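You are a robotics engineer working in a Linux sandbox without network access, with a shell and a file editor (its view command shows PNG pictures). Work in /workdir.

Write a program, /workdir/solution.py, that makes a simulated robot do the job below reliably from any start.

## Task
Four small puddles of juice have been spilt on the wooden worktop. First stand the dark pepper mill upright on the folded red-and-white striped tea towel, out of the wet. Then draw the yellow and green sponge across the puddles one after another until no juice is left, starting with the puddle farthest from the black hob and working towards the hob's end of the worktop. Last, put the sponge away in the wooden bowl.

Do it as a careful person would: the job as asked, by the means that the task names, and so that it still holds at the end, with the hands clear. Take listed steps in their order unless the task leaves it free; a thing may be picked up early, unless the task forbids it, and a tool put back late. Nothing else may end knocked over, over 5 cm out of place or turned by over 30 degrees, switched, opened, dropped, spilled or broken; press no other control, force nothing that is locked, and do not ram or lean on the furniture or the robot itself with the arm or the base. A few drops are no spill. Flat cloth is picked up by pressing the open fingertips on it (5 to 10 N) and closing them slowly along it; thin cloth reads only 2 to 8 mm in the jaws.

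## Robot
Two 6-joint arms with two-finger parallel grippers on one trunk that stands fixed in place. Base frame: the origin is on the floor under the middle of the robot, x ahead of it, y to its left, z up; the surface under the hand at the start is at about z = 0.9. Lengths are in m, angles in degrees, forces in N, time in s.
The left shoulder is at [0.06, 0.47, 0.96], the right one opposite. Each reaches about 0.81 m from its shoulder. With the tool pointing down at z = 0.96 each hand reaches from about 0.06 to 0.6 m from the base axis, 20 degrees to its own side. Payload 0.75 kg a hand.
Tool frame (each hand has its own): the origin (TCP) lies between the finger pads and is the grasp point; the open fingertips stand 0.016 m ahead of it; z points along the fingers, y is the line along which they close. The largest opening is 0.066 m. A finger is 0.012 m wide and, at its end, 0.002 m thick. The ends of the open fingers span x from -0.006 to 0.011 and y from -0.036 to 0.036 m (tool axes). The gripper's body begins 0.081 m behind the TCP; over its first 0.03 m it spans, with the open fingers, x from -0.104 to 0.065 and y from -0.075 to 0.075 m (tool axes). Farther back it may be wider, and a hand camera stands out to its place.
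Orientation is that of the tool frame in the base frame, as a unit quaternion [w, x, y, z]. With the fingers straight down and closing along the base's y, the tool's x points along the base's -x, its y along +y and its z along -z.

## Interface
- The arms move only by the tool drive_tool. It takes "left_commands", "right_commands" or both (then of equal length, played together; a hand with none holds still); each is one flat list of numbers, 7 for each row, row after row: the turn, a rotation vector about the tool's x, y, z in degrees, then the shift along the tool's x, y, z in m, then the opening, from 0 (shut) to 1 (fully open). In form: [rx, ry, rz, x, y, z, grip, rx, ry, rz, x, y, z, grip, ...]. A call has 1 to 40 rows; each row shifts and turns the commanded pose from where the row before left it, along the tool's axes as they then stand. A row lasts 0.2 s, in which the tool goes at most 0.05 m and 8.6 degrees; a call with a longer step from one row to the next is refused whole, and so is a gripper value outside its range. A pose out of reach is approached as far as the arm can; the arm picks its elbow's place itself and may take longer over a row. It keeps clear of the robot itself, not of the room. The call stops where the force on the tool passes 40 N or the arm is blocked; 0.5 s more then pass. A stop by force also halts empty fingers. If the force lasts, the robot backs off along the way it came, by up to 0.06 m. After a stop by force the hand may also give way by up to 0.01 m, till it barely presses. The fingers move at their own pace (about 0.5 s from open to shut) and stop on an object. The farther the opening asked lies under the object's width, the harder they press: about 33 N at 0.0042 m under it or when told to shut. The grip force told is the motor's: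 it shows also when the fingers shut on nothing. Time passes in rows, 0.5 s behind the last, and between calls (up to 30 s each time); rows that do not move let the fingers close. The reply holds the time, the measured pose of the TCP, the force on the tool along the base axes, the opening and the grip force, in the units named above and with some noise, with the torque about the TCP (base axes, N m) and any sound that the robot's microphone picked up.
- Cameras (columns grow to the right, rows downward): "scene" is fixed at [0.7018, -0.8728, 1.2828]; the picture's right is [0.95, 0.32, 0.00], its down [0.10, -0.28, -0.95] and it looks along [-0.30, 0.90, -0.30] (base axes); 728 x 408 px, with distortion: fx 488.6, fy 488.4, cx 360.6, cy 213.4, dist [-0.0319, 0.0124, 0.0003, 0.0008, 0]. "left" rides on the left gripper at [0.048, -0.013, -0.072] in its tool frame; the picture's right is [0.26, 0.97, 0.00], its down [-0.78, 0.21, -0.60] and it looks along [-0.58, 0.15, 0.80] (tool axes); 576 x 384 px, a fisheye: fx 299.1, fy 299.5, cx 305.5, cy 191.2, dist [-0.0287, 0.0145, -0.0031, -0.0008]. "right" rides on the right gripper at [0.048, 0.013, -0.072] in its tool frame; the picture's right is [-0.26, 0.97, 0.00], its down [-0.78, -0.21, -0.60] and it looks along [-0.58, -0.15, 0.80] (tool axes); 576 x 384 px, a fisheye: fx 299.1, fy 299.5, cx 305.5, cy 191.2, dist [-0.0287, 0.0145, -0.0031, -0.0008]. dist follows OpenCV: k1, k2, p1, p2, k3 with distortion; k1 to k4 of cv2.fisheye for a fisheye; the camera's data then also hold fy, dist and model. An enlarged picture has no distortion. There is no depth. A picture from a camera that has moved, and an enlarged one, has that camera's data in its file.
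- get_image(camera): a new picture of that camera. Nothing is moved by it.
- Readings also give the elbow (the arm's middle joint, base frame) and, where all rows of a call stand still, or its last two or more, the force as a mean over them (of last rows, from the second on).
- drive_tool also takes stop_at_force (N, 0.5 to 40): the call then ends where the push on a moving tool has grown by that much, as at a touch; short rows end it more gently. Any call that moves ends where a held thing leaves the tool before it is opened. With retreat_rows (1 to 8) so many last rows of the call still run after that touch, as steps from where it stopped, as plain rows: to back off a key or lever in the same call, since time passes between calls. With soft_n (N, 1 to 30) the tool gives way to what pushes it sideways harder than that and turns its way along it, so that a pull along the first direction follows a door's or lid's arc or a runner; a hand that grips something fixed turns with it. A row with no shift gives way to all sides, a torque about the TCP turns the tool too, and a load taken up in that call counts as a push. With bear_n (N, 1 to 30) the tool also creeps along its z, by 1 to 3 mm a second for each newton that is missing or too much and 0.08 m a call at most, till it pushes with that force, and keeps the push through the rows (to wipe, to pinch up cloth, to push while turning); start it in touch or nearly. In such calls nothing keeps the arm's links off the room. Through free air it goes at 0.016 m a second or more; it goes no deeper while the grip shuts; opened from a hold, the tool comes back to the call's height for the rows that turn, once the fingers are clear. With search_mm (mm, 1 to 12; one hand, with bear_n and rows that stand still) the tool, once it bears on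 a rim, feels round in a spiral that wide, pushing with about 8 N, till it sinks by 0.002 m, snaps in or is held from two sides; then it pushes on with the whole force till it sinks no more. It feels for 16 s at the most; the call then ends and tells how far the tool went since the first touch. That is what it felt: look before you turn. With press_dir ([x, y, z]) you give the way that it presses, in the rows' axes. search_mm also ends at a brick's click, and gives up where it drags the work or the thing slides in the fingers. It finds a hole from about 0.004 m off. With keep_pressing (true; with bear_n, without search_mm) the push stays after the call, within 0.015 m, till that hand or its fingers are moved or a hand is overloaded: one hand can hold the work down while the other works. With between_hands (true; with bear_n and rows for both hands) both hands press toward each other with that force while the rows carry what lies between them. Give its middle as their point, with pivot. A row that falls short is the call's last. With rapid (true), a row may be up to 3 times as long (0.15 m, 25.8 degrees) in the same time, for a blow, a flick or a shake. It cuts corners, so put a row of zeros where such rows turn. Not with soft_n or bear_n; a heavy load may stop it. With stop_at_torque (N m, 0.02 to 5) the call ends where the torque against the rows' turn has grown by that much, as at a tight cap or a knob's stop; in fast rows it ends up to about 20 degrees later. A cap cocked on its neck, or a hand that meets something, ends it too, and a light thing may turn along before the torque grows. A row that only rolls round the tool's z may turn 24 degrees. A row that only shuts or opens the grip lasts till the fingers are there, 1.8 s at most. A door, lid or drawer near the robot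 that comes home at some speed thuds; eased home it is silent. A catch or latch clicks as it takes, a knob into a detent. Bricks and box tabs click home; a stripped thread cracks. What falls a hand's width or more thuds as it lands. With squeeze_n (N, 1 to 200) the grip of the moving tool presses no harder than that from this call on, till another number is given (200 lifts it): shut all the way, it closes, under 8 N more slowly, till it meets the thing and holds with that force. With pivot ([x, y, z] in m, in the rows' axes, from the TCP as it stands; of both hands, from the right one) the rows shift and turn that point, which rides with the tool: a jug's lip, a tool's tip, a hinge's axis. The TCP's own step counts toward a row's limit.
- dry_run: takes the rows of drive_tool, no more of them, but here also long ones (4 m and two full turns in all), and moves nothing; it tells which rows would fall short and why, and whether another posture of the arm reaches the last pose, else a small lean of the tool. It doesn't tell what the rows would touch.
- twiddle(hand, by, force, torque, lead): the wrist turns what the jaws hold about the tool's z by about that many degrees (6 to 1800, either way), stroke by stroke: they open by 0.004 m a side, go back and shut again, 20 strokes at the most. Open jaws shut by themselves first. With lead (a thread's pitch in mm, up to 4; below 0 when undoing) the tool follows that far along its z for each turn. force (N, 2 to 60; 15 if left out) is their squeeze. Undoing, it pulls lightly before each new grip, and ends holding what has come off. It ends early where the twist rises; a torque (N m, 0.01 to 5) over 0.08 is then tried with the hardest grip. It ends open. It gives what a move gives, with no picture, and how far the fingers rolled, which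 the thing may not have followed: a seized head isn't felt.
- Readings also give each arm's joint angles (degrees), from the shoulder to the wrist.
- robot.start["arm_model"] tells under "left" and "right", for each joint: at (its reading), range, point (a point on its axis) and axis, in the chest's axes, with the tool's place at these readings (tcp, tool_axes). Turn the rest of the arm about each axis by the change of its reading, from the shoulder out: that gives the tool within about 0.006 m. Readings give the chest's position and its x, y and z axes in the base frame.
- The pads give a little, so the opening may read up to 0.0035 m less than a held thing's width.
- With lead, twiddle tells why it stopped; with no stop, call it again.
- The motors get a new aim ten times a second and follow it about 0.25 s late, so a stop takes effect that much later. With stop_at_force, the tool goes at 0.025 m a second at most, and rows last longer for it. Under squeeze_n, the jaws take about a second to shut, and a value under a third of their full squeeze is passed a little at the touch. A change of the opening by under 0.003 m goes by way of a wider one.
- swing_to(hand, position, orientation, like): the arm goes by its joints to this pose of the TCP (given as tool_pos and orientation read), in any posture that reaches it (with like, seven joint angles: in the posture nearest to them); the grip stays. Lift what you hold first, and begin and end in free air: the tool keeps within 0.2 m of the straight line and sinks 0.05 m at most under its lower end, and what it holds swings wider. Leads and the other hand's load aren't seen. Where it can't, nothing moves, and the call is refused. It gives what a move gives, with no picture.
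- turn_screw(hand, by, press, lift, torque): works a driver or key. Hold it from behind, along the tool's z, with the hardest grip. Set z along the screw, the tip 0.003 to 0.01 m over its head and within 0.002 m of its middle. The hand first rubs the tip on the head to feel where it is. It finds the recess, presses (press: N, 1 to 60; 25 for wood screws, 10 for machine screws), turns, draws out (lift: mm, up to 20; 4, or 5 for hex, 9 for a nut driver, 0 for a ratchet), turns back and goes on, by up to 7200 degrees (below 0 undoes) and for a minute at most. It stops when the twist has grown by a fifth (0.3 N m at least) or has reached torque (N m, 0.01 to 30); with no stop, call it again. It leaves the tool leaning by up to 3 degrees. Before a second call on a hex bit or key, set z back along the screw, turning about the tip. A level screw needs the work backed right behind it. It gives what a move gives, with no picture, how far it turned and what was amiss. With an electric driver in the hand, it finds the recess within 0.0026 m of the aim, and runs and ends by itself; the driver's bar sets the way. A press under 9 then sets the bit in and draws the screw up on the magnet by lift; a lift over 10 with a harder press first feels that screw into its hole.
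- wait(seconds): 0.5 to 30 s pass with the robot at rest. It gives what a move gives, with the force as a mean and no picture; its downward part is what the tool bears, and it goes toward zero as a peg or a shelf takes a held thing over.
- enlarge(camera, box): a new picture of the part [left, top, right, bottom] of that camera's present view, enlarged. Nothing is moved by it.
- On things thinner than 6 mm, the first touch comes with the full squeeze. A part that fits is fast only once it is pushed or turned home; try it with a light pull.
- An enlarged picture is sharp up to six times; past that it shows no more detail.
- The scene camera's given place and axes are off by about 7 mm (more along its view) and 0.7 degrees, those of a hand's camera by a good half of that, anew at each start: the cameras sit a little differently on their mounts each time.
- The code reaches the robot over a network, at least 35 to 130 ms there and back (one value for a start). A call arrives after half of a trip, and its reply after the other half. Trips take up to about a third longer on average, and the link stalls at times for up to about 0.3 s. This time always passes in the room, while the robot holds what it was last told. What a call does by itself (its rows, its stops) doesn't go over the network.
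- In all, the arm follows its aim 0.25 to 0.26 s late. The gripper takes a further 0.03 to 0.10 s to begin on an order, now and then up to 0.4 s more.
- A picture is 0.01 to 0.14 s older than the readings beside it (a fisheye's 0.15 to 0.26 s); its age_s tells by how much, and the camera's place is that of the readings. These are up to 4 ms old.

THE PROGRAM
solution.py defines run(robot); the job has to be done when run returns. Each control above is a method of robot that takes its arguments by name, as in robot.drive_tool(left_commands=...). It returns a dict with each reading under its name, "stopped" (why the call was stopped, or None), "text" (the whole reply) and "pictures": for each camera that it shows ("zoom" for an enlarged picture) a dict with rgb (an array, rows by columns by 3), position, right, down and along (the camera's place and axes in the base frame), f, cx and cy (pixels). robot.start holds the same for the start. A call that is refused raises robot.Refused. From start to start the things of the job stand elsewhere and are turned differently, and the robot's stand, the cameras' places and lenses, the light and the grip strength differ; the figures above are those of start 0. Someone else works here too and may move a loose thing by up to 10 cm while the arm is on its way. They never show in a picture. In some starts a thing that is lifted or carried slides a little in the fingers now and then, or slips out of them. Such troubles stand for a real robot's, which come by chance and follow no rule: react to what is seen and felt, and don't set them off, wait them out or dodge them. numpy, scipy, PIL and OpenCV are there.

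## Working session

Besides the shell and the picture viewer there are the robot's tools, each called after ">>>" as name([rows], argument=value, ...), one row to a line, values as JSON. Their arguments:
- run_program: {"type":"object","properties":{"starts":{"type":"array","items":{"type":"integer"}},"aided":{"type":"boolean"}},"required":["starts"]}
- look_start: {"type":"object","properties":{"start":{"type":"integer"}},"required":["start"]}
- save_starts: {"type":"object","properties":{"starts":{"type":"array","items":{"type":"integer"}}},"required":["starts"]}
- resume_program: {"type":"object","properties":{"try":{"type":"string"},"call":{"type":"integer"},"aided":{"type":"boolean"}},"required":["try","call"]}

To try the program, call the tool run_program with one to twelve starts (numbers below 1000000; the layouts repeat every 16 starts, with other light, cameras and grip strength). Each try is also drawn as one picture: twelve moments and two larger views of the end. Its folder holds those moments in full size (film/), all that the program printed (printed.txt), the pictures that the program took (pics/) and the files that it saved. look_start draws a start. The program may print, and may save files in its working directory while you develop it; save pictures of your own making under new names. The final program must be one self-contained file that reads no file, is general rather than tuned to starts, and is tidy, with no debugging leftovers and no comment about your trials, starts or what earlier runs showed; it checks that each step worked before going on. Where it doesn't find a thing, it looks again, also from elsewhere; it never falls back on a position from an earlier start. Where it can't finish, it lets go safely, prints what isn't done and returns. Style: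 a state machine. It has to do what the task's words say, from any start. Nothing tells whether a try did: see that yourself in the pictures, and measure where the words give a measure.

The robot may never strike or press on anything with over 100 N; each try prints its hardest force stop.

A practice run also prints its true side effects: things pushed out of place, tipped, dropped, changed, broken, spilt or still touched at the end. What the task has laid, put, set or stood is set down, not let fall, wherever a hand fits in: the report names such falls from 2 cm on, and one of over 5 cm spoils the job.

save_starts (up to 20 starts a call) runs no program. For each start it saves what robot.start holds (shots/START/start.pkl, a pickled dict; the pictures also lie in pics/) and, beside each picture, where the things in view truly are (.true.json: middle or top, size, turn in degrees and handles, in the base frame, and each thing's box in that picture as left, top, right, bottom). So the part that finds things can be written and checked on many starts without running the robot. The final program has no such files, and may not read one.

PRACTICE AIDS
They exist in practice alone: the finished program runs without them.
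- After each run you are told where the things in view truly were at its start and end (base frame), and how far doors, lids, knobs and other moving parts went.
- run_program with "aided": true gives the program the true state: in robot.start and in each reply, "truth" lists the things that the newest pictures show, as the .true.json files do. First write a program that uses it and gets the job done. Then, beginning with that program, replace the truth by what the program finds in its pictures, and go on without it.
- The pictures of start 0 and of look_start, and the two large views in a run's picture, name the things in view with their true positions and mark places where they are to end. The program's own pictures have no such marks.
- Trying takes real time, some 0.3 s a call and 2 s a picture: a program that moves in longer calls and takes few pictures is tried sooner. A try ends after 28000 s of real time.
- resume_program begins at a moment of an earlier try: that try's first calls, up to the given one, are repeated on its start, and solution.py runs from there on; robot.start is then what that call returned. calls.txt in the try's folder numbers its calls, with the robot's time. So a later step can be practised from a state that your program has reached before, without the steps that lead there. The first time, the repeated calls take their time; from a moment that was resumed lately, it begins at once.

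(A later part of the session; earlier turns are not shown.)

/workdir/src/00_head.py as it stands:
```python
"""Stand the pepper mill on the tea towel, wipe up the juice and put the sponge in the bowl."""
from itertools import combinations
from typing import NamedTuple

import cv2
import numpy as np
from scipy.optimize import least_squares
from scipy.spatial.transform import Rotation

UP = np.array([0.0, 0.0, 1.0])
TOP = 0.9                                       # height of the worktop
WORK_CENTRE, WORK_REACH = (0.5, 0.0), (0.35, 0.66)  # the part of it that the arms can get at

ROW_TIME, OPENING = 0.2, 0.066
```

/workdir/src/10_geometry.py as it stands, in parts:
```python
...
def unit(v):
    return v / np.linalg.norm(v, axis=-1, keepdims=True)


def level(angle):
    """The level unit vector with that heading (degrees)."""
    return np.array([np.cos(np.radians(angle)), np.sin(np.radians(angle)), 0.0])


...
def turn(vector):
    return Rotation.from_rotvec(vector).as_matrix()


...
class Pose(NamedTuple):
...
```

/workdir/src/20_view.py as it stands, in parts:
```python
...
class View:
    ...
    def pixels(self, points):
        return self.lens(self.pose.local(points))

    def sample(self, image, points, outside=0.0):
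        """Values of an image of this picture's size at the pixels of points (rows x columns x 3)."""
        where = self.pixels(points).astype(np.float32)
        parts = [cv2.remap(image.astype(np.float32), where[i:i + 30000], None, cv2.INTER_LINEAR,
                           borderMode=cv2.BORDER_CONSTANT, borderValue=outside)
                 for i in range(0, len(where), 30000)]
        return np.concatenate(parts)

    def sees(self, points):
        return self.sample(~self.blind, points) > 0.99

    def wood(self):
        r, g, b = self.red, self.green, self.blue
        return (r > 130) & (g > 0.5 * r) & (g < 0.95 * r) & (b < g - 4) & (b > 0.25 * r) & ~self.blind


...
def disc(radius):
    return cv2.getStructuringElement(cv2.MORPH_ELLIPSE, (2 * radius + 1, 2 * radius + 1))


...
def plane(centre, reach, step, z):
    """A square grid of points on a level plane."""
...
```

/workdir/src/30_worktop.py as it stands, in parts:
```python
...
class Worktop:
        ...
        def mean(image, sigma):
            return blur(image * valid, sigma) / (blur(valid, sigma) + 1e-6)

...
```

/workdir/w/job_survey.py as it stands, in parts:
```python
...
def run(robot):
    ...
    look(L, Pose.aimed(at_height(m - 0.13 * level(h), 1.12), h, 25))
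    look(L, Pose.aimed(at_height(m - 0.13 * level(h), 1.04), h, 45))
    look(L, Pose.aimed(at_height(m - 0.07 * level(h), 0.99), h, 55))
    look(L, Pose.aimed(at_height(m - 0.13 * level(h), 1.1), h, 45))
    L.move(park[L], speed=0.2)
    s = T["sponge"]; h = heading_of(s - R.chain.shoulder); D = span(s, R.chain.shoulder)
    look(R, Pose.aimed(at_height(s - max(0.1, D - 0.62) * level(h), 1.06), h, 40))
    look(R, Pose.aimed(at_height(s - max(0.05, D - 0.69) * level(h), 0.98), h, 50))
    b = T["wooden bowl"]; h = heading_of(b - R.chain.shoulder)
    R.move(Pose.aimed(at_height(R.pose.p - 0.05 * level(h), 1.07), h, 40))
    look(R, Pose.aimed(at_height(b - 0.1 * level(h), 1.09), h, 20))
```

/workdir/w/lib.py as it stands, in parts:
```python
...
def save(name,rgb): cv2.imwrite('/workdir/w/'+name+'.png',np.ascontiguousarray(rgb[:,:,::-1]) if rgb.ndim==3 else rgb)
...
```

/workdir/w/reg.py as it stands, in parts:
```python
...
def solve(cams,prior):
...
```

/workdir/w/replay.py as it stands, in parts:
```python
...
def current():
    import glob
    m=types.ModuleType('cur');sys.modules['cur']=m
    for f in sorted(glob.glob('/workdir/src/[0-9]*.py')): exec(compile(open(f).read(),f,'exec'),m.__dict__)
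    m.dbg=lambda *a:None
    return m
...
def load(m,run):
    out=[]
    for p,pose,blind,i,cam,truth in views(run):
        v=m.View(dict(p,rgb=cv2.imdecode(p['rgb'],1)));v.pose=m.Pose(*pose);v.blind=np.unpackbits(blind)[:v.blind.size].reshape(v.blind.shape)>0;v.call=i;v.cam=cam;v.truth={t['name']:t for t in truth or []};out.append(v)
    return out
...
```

View /workdir/w/a.png

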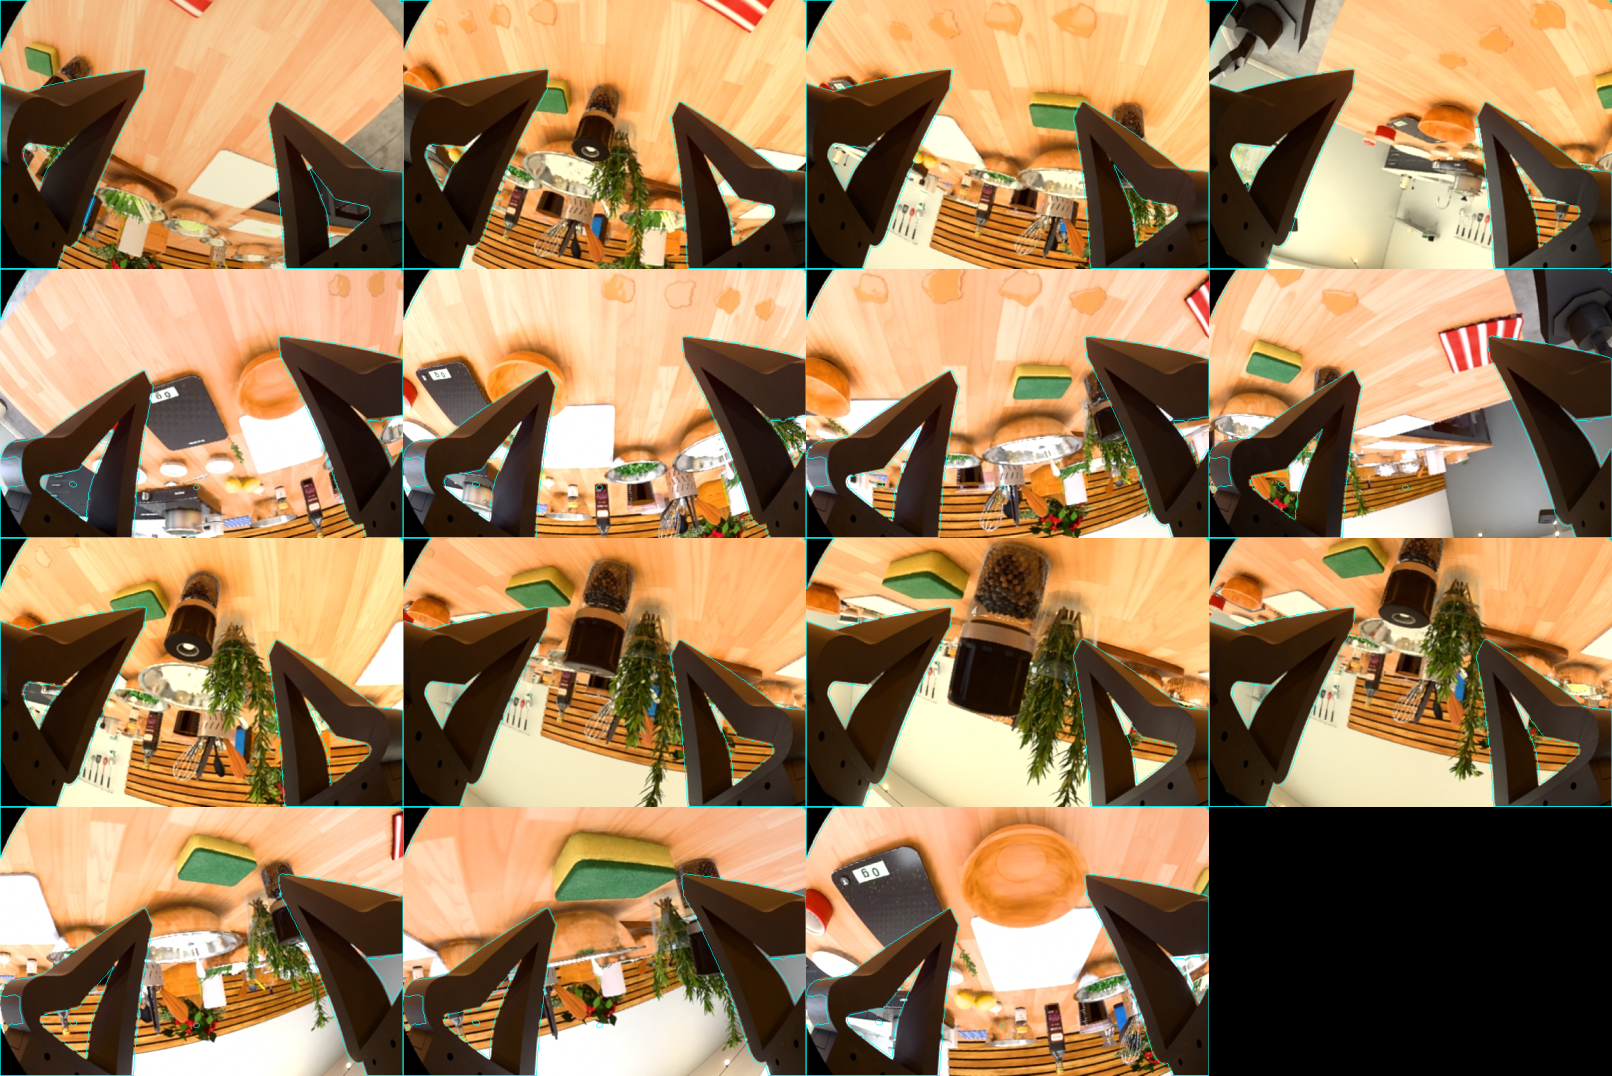

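```bash
cd /workdir; python3 - <<'EOF'
import re
p='src/20_view.py';s=open(p).read()
s=s.replace('''        return (r > 130) & (g > 0.5 * r) & (g < 0.95 * r) & (b < g - 4) & (b > 0.25 * r) & ~self.blind
''','''        return (r > 130) & (g > 0.5 * r) & (g < 0.97 * r) & (b < g - 4) & (b > 0.25 * r) & ~self.blind

    @cached_property
    def tones(self):
        """Log of red, green and blue over those of the wood, which takes out light and colour cast."""
        wood = self.wood()
        if wood.sum() < 500:
            wood = ~self.blind
        return [np.log(channel / np.median(channel[wood])) for channel in (self.red, self.green, self.blue)]
''')
open(p,'w').write(s)
p='src/00_head.py';s=open(p).read()
s=s.replace("from itertools","from functools import cached_property\nfrom itertools");open(p,'w').write(s)
EOF
cat > src/50_find.py <<'EOF'
# ---------------------------------------------------------------- finding things

def ramp(value, low, high):
    return np.clip((value - low) / (high - low), 0, 1)


def darkness(view):
    red, green, _ = view.tones
    return ramp(np.maximum(red, green - 0.2), -0.5, -1.9)


def greenness(view):
    red, green, _ = view.tones
    return ramp(green - red, 0.3, 0.75)


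def brownness(view):
    red, green, blue = view.tones
    return ramp(red - blue, 0.1, 0.7) * ramp(green - red, 0.15, 0.0) * ramp(red, -1.0, -0.6)


def redness(view):
    red, green, _ = view.tones
    return ramp(red - green, 0.4, 0.8) * ramp(red, -1.5, -1.0)


def stack(*layers):
    """Corners of a convex body made of level rounded rectangles: (length, width, corner radius, height)."""
    arc = np.radians(np.arange(0, 360, 10) + 5)
    rim = np.stack([np.cos(arc), np.sin(arc)], -1)
    return np.concatenate([np.c_[np.sign(rim) * [a / 2 - r, b / 2 - r] + r * rim, np.full(len(arc), z)]
                           for a, b, r, z in layers])


def round_stack(*layers):
    return stack(*[(2 * r, 2 * r, r, z) for r, z in layers])


class Shape(NamedTuple):
    """The part of a thing that is looked for: its corners and its colour. It may have a long axis."""
    corners: np.ndarray
    colour: Callable
    oblong: bool = False


class Sighting(NamedTuple):
    p: np.ndarray       # the middle of its foot
    yaw: float          # the heading of its long axis
    quality: float

    @property
    def pose(self):
        return Pose(self.p, turn(np.radians(self.yaw) * UP))


MILL_HEAD = Shape(round_stack((0.0303, 0.084), (0.0303, 0.128), (0.028, 0.130)), darkness)
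SPONGE_PAD = Shape(stack((0.090, 0.060, 0.008, 0.026), (0.090, 0.060, 0.008, 0.032)), greenness, True)
BOWL = Shape(round_stack((0.035, 0.0), (0.055, 0.015), (0.068, 0.038), (0.074, 0.061)), brownness)


def outline(corners, eye, count=72):
    """Points evenly along a convex body's outline as seen from eye, and the outward normals there."""
    along = unit(corners.mean(0) - eye)
    right = unit(np.cross(along, UP + [1e-3, 0, 0]))
    seen = (corners - eye) @ np.array([right, np.cross(along, right), along]).T
    flat = seen[:, :2] / np.maximum(seen[:, 2:], 1e-3)
    hull = cv2.convexHull(flat.astype(np.float32), returnPoints=False).ravel()
    hull = np.append(hull, hull[0])
    length = np.append(0, np.cumsum(np.linalg.norm(np.diff(flat[hull], axis=0), axis=1)))
    marks = (np.arange(count) + 0.5) * length[-1] / count
    edge = np.searchsorted(length, marks) - 1
    a, b = corners[hull[edge]], corners[hull[edge + 1]]
    points = a + (b - a) * ((marks - length[edge]) / (length[edge + 1] - length[edge]))[:, None]
    normals = unit(np.cross(b - a, points - eye))
    return points, normals * np.sign(((points - corners.mean(0)) * normals).sum(1))[:, None]


def edges_near(view, image, points, normals, reach):
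    """How far out along each normal the image drops, whether it does so, and whether that can be seen."""
    offsets = np.linspace(-1.5 * reach, 1.5 * reach, 31)
    line = points[:, None] + offsets[:, None] * normals[:, None]
    profile = view.sample(image, line)
    drop = profile[:, :-4] - profile[:, 4:]
    peak = np.argmax(drop * (1 - 0.3 * (offsets[2:-2] / reach) ** 2), 1)[:, None]
    weight = np.maximum(drop, 0) ** 2 * (np.abs(np.arange(27) - peak) <= 4) + 1e-12
    found = profile[:, :12].max(1) - profile[:, -12:].min(1) > 0.25
    seen = view.sees(line)[:, 4:-4].all(1)
    return (weight @ offsets[2:-2]) / weight.sum(1), found & seen & (drop.max(1) > 0.08), seen


def fit_outline(shape, views, images, guess):
    """Slide and turn a shape on its level till its outline lies on the pictures' edges."""
    for reach in (0.014, 0.009, 0.006, 0.004, 0.004):
        rows, fill, total = [], [], 0
        for view, image in zip(views, images):
            corners = guess.pose.place(shape.corners)
            pixel = np.linalg.norm(corners.mean(0) - view.pose.p) / view.focal[0]
            points, normals = outline(corners, view.pose.p)
            shift, found, seen = edges_near(view, image, points, normals, max(reach, 3 * pixel))
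            swing = (np.cross(UP, points - guess.p) * normals).sum(1) * shape.oblong
            rows.append(np.c_[normals[:, :2], swing, shift][found] / (0.0006 + pixel))
            inner = (0.7 * points + 0.3 * corners.mean(0))[seen][None]
            fill += list(view.sample(image, inner)[0]) if seen.any() else []
            total += seen.sum()
        rows = np.concatenate(rows)
        if len(rows) < 20:
            return guess._replace(quality=0.0)
        step = np.zeros(3)
        for softness in (400 * reach, 200 * reach, 150 * reach):
            weight = 1 / (1 + ((rows[:, 3] - rows[:, :3] @ step) / softness) ** 2)
            normal = rows[:, :3].T * weight @ rows[:, :3] + np.diag([100.0, 100.0, 0.3]) ** 2
            step = np.linalg.solve(normal, rows[:, :3].T * weight @ rows[:, 3])
        matched = (np.abs(rows[:, 3] - rows[:, :3] @ step) < 1.5).sum()
        guess = Sighting(guess.p + [step[0], step[1], 0], guess.yaw + np.degrees(step[2]),
                         float(matched / max(total, 50) * np.mean(fill)))
    return guess


def find(shape, views, centre=WORK_CENTRE, reach=WORK_REACH, base=TOP, least=0.45):
    """The best place for a shape that stands on the level base, or None."""
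    images = [shape.colour(view) for view in views]
    grid = plane(centre, reach, 0.006, base)
    middle = shape.corners.mean(0)
    radius = np.abs(shape.corners[:, 1]).max()
    core = [middle + 0.6 * radius * level(angle) for angle in range(0, 360, 60)]
    ring = [middle + 1.9 * radius * level(angle) for angle in range(0, 360, 45)]
    score, seen = np.zeros(grid.shape[:2]), np.zeros(grid.shape[:2])
    for view, image in zip(views, images):
        layers = np.dstack([image * ~view.blind, ~view.blind])
        inside, outside = (np.mean([view.sample(layers, grid + p) for p in part], 0) for part in (core, ring))
        score += inside[..., 0] - 0.6 * outside[..., 0] * inside[..., 1]
        seen += inside[..., 1]
    score /= seen + 0.4
    peaks = (score >= cv2.dilate(score, disc(4))) & (score > 0.15)
    places = grid[peaks][np.argsort(-score[peaks])][:6]
    fits = [fit_outline(shape, views, images, Sighting(place, yaw, 0.0))
            for place in places for yaw in ((0, 45, 90, 135) if shape.oblong else (0,))]
    best = max(fits, key=lambda fit: fit.quality, default=None)
    return best if best and best.quality >= least else None


EOF
sed -i 's/from typing import NamedTuple/from typing import Callable, NamedTuple/' src/00_head.py
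cd w; cat > t_find.py <<'EOF'
from lib import *
import replay,sys,time
m=replay.current();ims=[]
np.set_printoptions(precision=1,suppress=True)
def draw(v,shape,f):
    pts,n=m.outline(f.pose.place(shape.corners),v.pose.p);uv=v.pixels(pts);c=uv.mean(0).astype(int);R=int(max(np.abs(uv-c).max()*1.3,20))
    M=np.array([[1,0,R-c[0]],[0,1,R-c[1]]],float)*100/R
    a=cv2.warpAffine(v.rgb,M,(200,200));b=cv2.warpAffine(np.dstack([shape.colour(v)*255]*3).astype(np.uint8),M,(200,200))
    for q in uv@M[:,:2].T+M[:,2]:
        for im in (a,b): cv2.circle(im,(int(q[0]*8),int(q[1]*8)),8,(0,200,255),-1,cv2.LINE_AA,3)
    return [a,b]
for run in sys.argv[1:]:
    V=replay.load(m,run);T={}
    for v in V:T.update(v.truth)
    for name,shape,idx in (('pepper mill',m.MILL_HEAD,(9,10,11,12)),('sponge',m.SPONGE_PAD,(13,14)),('wooden bowl',m.BOWL,(15,))):
        c=np.array(T[name]['centre']);t=time.time()
        f=m.find(shape,V[:9],least=0);print(run,name,'survey',(f.p-c)[:2]*1000,round(f.yaw,1),round(f.quality,2),round(time.time()-t,1))
        for i in (0,)+idx:
            g=m.find(shape,V[i:i+1],c,0.13,least=0);print('     ',i,(g.p-c)[:2]*1000,round(g.yaw%180,1),round(g.quality,2))
            if i in(9,11,13,14,15) or i==0 and name[0]=='w':ims+=draw(V[i],shape,g)
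save('a',grid(ims[:24],8))
EOF
python3 t_find.py 007_start0 007_start6 007_start1
```

```text
007_start0 pepper mill survey [-2.3 -4.5] 0.0 0.73 2.6
      0 [ -1.2 -10.6] 0.0 0.89
      9 [-3.3 -2.7] 0.0 0.72
      10 [-6. -2.] 0.0 0.62
      11 [-0.6 -3.9] 0.0 0.68
      12 [-4.5 -2.2] 0.0 0.76
007_start0 sponge survey [-3.3 -2.8] 64.5 0.89 3.5
      0 [-2.5 -5.4] 64.9 1.0
      13 [-4.3 -3.4] 64.7 0.99
      14 [-5.2 -4.2] 64.4 1.0
007_start0 wooden bowl survey [-2.9 -1.2] 0.0 0.59 4.5
      0 [-1.7 -4.2] 0.0 0.94
      15 [5.4 0.8] 0.0 0.45
007_start6 pepper mill survey [ 2.1 -9.1] 0.0 0.6 2.0
      0 [  3.4 -14.9] 0.0 0.84
      9 [ 1.9 -9.1] 0.0 0.56
      10 [-1.  -7.9] 0.0 0.5
      11 [  8.  -12.2] 0.0 0.64
      12 [ 0.3 -8.8] 0.0 0.6
007_start6 sponge survey [ 0.7 -9.4] 91.7 0.84 1.6
      0 [ 1.1 -9.5] 91.3 1.0
      13 [ -0.  -10.3] 91.6 0.91
      14 [ -1.6 -11.2] 91.3 0.98
007_start6 wooden bowl survey [-6.3 -6.8] 0.0 0.46 3.0
      0 [-4.5 -9.1] 0.0 0.74
      15 [-4.5 -3.7] 0.0 0.4
007_start1 pepper mill survey [-1.5  7.2] 0.0 0.65 3.6
      0 [-0.7  8.1] 0.0 0.66
      9 [-2.1  7.1] 0.0 0.66
      10 [-4.8  8.9] 0.0 0.42
      11 [2.7 5.1] 0.0 0.71
      12 [-3.5  7.6] 0.0 0.66
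007_start1 sponge survey [0.2 7.7] 6.9 0.78 1.5
      0 [ 3.4 15. ] 5.9 0.22
      13 [0.2 6.4] 6.8 0.99
      14 [-1.   5.7] 7.0 1.0
007_start1 wooden bowl survey [ 0.5 10.2] 0.0 0.59 1.8
      0 [3.6 2.7] 0.0 0.64
      15 [ 0.8 10.2] 0.0 0.62
```

View /workdir/w/a.png

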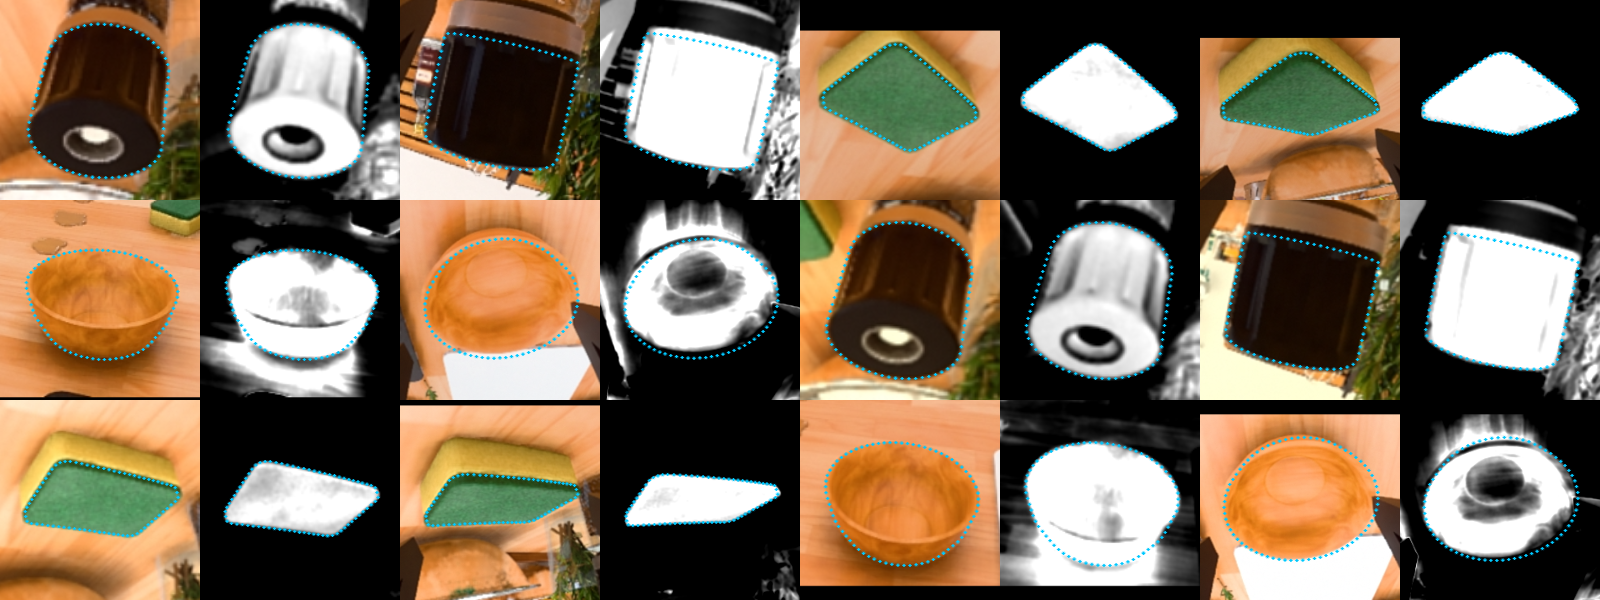

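```bash
cd /workdir && ls -la . src w runs | head -120 && cat src/00_head.py src/10_geometry.py src/20_view.py
```

```text
.:
total 68
drwxr-xr-x  9 agent agent  4096 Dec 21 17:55 .
drwxr-xr-x 22 root  root   4096 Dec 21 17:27 ..
drwxr-xr-x  2 agent agent  4096 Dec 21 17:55 __pycache__
drwxr-xr-x  2 agent agent  4096 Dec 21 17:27 pics
drwxr-xr-x 18 agent agent  4096 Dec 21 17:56 runs
drwxr-xr-x 18 agent agent  4096 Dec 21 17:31 shots
-rw-r--r--  1 agent agent 29255 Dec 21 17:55 solution.py
drwxr-xr-x  2 agent agent  4096 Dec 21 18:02 src
drwxr-xr-x  3 agent agent  4096 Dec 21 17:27 start0
drwxr-xr-x  2 agent agent  4096 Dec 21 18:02 w

runs:
total 72
drwxr-xr-x 18 agent agent 4096 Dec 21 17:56 .
drwxr-xr-x  9 agent agent 4096 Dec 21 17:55 ..
drwxr-xr-x  4 agent agent 4096 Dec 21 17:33 002_start0
drwxr-xr-x  4 agent agent 4096 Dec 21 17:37 003_start0
drwxr-xr-x  4 agent agent 4096 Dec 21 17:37 003_start1
drwxr-xr-x  4 agent agent 4096 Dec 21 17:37 003_start4
drwxr-xr-x  4 agent agent 4096 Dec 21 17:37 003_start5
drwxr-xr-x  4 agent agent 4096 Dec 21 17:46 004_start8
drwxr-xr-x  4 agent agent 4096 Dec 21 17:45 004_start9
drwxr-xr-x  4 agent agent 4096 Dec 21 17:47 005_start14
drwxr-xr-x  4 agent agent 4096 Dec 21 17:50 006_start19
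drwxr-xr-x  4 agent agent 4096 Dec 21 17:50 006_start24
drwxr-xr-x  4 agent agent 4096 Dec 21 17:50 006_start25
drwxr-xr-x  4 agent agent 4096 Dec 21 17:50 006_start30
drwxr-xr-x  4 agent agent 4096 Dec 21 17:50 006_start31
drwxr-xr-x  4 agent agent 4096 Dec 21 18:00 007_start0
drwxr-xr-x  4 agent agent 4096 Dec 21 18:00 007_start1
drwxr-xr-x  4 agent agent 4096 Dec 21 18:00 007_start6

src:
total 56
drwxr-xr-x 2 agent agent  4096 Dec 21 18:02 .
drwxr-xr-x 9 agent agent  4096 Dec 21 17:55 ..
-rw-r--r-- 1 agent agent   557 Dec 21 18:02 00_head.py
-rw-r--r-- 1 agent agent  4135 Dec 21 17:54 10_geometry.py
-rw-r--r-- 1 agent agent  4159 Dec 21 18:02 20_view.py
-rw-r--r-- 1 agent agent  7002 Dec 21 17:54 30_worktop.py
-rw-r--r-- 1 agent agent 10292 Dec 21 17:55 40_arm.py
-rw-r--r-- 1 agent agent  6537 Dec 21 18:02 50_find.py

w:
total 11264
drwxr-xr-x 2 agent agent    4096 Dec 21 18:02 .
drwxr-xr-x 9 agent agent    4096 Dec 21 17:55 ..
-rw-r--r-- 1 agent agent 1037500 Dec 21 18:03 a.png
-rwxr-xr-x 1 agent agent     341 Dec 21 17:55 build.sh
-rw-r--r-- 1 agent agent    1254 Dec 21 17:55 dev_tail.py
-rw-r--r-- 1 agent agent    1706 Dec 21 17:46 fr.py
-rw-r--r-- 1 agent agent    2047 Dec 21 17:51 fr2.py
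-rw-r--r-- 1 agent agent 1804542 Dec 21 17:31 h0.png
-rw-r--r-- 1 agent agent 1806346 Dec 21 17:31 h1.png
-rw-r--r-- 1 agent agent    2247 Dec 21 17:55 job_survey.py
-rw-r--r-- 1 agent agent    1891 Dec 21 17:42 kin.py
-rw-r--r-- 1 agent agent    2774 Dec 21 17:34 lib.py
-rw-r--r-- 1 agent agent 1686922 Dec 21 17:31 m0.png
-rw-r--r-- 1 agent agent 1684637 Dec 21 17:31 m1.png
-rw-r--r-- 1 agent agent 1742918 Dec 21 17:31 m2.png
-rw-r--r-- 1 agent agent 1663862 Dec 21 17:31 m3.png
-rw-r--r-- 1 agent agent    3836 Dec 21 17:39 poses0.pkl
-rw-r--r-- 1 agent agent    3836 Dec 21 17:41 poses1.pkl
-rw-r--r-- 1 agent agent    3836 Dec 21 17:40 poses4.pkl
-rw-r--r-- 1 agent agent    3836 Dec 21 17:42 poses5.pkl
-rw-r--r-- 1 agent agent    2653 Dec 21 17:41 r1.txt
-rw-r--r-- 1 agent agent    2679 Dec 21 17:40 r4.txt
-rw-r--r-- 1 agent agent    2692 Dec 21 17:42 r5.txt
-rw-r--r-- 1 agent agent    5154 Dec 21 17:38 reg.py
-rw-r--r-- 1 agent agent    2039 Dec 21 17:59 replay.py
-rw-r--r-- 1 agent agent    1269 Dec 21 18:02 t_find.py
-rw-r--r-- 1 agent agent     725 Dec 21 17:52 tips.py
-rw-r--r-- 1 agent agent     836 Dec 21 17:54 tips2.py
"""Stand the pepper mill on the tea towel, wipe up the juice and put the sponge in the bowl."""
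from functools import cached_property
from itertools import combinations
from typing import Callable, NamedTuple

import cv2
import numpy as np
from scipy.optimize import least_squares
from scipy.spatial.transform import Rotation

UP = np.array([0.0, 0.0, 1.0])
TOP = 0.9                                       # height of the worktop
WORK_CENTRE, WORK_REACH = (0.5, 0.0), (0.35, 0.66)  # the part of it that the arms can get at

ROW_TIME, OPENING = 0.2, 0.066

# ---------------------------------------------------------------- geometry

def unit(v):
    return v / np.linalg.norm(v, axis=-1, keepdims=True)


def level(angle):
    """The level unit vector with that heading (degrees)."""
    return np.array([np.cos(np.radians(angle)), np.sin(np.radians(angle)), 0.0])


def heading_of(v):
    return float(np.degrees(np.arctan2(v[1], v[0])))


def wrapped(angle, period=360.0):
    return (angle + period / 2) % period - period / 2


def span(a, b):
    """The level distance between two points."""
    return float(np.hypot(a[0] - b[0], a[1] - b[1]))


def at_height(point, z):
    return np.array([point[0], point[1], z], float)


def turn(vector):
    return Rotation.from_rotvec(vector).as_matrix()


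def turn_of(matrix):
    return Rotation.from_matrix(matrix).as_rotvec()


class Pose(NamedTuple):
    p: np.ndarray
    R: np.ndarray

    @staticmethod
    def aimed(point, heading, tilt):
        """A tool pose: jaws level, fingers leaning by tilt from straight down toward heading."""
        axes = Rotation.from_euler("ZY", [heading, 180 - tilt], degrees=True).as_matrix()
        return Pose(np.array(point, float), axes)

    def __matmul__(self, other):
        return Pose(self.p + self.R @ other.p, self.R @ other.R)

    def inverse(self):
        return Pose(-self.R.T @ self.p, self.R.T)

    def place(self, points):
        return np.asarray(points, float) @ self.R.T + self.p

    def local(self, points):
        return (points - self.p) @ self.R

    def shifted(self, shift):
        return Pose(self.p + shift, self.R)

    def toward(self, other, share):
        return Pose(self.p + share * (other.p - self.p),
                    self.R @ turn(share * turn_of(self.R.T @ other.R)))

    def apart(self, other):
        """Distance (m) and angle (degrees) to another pose."""
        angle = np.degrees(np.linalg.norm(turn_of(self.R.T @ other.R)))
        return float(np.linalg.norm(other.p - self.p)), float(angle)


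class Chain:
    """An arm with a turning base, shoulder, elbow and a three-joint wrist."""

    def __init__(self, model, chest):
        points = np.array(model["point"], float)
        self.shoulder = points[1] + chest
        self.upper = np.linalg.norm(points[3] - points[1])
        self.fore = np.linalg.norm(points[5] - points[3])
        self.hand = np.linalg.norm(model["tcp"] - points[5])

    def wrist(self, pose):
        return pose.p - self.hand * pose.R[:, 2]

    def stretch(self, pose):
        return float(np.linalg.norm(self.wrist(pose) - self.shoulder))

    def posture(self, pose):
        """Angles (rad), axes and pivots of the six joints that give this tool pose."""
        wrist = self.wrist(pose)
        line = wrist - self.shoulder
        a, b = self.upper, self.fore
        c = np.clip(np.linalg.norm(line), 0.02, a + b - 1e-6)
        yaw = np.arctan2(line[1], line[0])
        out = level(np.degrees(yaw))
        across = np.cross(UP, out)
        rise = np.arctan2(line[2], line @ out) + np.arccos((a * a + c * c - b * b) / (2 * a * c))
        elbow = self.shoulder + a * (np.cos(rise) * out + np.sin(rise) * UP)
        forearm, fingers = unit(wrist - elbow), pose.R[:, 2]
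        hinge = unit(np.cross(forearm, fingers))

        def about(axis, u, v):
            return np.arctan2(np.cross(u, v) @ axis, u @ v)

        angles = np.array([yaw, np.pi / 2 - rise, np.arccos((c * c - a * a - b * b) / (2 * a * b)),
                           about(forearm, across, hinge), about(hinge, forearm, fingers),
                           about(fingers, hinge, pose.R[:, 1])])
        axes = np.array([UP, across, across, forearm, hinge, fingers])
        return angles, axes, np.array([self.shoulder, self.shoulder, elbow, wrist, wrist, wrist])

    def bent(self, pose, change, posture=None):
        """The tool pose after the joints have turned by change (rad)."""
        _, axes, pivots = posture or self.posture(pose)
        p, R = pose
        for step, pivot in zip(turn(axes * change[:, None])[::-1], pivots[::-1]):
            p, R = pivot + step @ (p - pivot), step @ R
        return Pose(p, R)


# ---------------------------------------------------------------- pictures

class View:
    """A picture with its lens and the camera's pose, as given and as corrected."""

    def __init__(self, picture):
        self.rgb = np.ascontiguousarray(picture["rgb"])
        u, _, v = np.linalg.svd(np.array([picture[k] for k in ("right", "down", "along")], float).T)
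        self.given = self.pose = Pose(np.array(picture["position"], float), u @ v)
        self.focal = np.array([picture["f"], picture.get("fy", picture["f"])])
        self.centre = np.array([picture["cx"], picture["cy"]])
        self.fisheye = picture.get("model") == "fisheye"
        self.dist = np.array(picture.get("dist", [0.0] * 5), float)
        self.blind = np.zeros(self.rgb.shape[:2], bool)
        smooth = cv2.GaussianBlur(self.rgb.astype(np.float32), (0, 0), 0.8) + 1.0
        self.red, self.green, self.blue = cv2.split(smooth)

    def lens(self, points):
        """Pixels of points given in the camera's frame; far outside for those it cannot see."""
        x, y, z = np.moveaxis(points, -1, 0)
        k = self.dist
        if self.fisheye:
            radius = np.hypot(x, y) + 1e-9
            angle = np.arctan2(radius, z)
            t = angle * angle
            scale = angle * (1 + t * (k[0] + t * (k[1] + t * (k[2] + t * k[3])))) / radius
            x, y, seen = x * scale, y * scale, angle < 1.3
        else:
            depth = np.maximum(z, 1e-3)
            x, y = x / depth, y / depth
            seen = (z > 1e-3) & (x * x + y * y < 2)
            t = np.minimum(x * x + y * y, 2)
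            scale = 1 + t * (k[0] + t * (k[1] + t * k[4]))
            x, y = (x * scale + 2 * k[2] * x * y + k[3] * (t + 2 * x * x),
                    y * scale + 2 * k[3] * x * y + k[2] * (t + 2 * y * y))
        return np.where(seen[..., None], np.stack([x, y], -1) * self.focal + self.centre, -1e3)

    def pixels(self, points):
        return self.lens(self.pose.local(points))

    def sample(self, image, points, outside=0.0):
        """Values of an image of this picture's size at the pixels of points (rows x columns x 3)."""
        where = self.pixels(points).astype(np.float32)
        parts = [cv2.remap(image.astype(np.float32), where[i:i + 30000], None, cv2.INTER_LINEAR,
                           borderMode=cv2.BORDER_CONSTANT, borderValue=outside)
                 for i in range(0, len(where), 30000)]
        return np.concatenate(parts)

    def sees(self, points):
        return self.sample(~self.blind, points) > 0.99

    def wood(self):
        r, g, b = self.red, self.green, self.blue
        return (r > 130) & (g > 0.5 * r) & (g < 0.97 * r) & (b < g - 4) & (b > 0.25 * r) & ~self.blind

    @cached_property
    def tones(self):
        """Log of red, green and blue over those of the wood, which takes out light and colour cast."""
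        wood = self.wood()
        if wood.sum() < 500:
            wood = ~self.blind
        return [np.log(channel / np.median(channel[wood])) for channel in (self.red, self.green, self.blue)]


def blur(image, sigma):
    return cv2.GaussianBlur(image.astype(np.float32), (0, 0), sigma)


def disc(radius):
    return cv2.getStructuringElement(cv2.MORPH_ELLIPSE, (2 * radius + 1, 2 * radius + 1))


def grown(mask, radius):
    return cv2.dilate(mask.astype(np.uint8), disc(radius)) > 0


def shrunk(mask, radius):
    return cv2.erode(mask.astype(np.uint8), disc(radius)) > 0


def blobs(mask, least):
    """The connected parts of a mask with at least so many pixels, the largest first."""
    count, labels, stats, _ = cv2.connectedComponentsWithStats(mask.astype(np.uint8))
    order = sorted(range(1, count), key=lambda i: -stats[i, cv2.CC_STAT_AREA])
    return [labels == i for i in order if stats[i, cv2.CC_STAT_AREA] >= least]


def plane(centre, reach, step, z):
    """A square grid of points on a level plane."""
    half_x, half_y = np.broadcast_to(reach, 2)
    x, y = np.meshgrid(centre[0] + np.arange(-half_x, half_x + step / 2, step),
                       centre[1] + np.arange(-half_y, half_y + step / 2, step), indexing="ij")
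    return np.stack([x, y, np.full_like(x, z)], -1)
```

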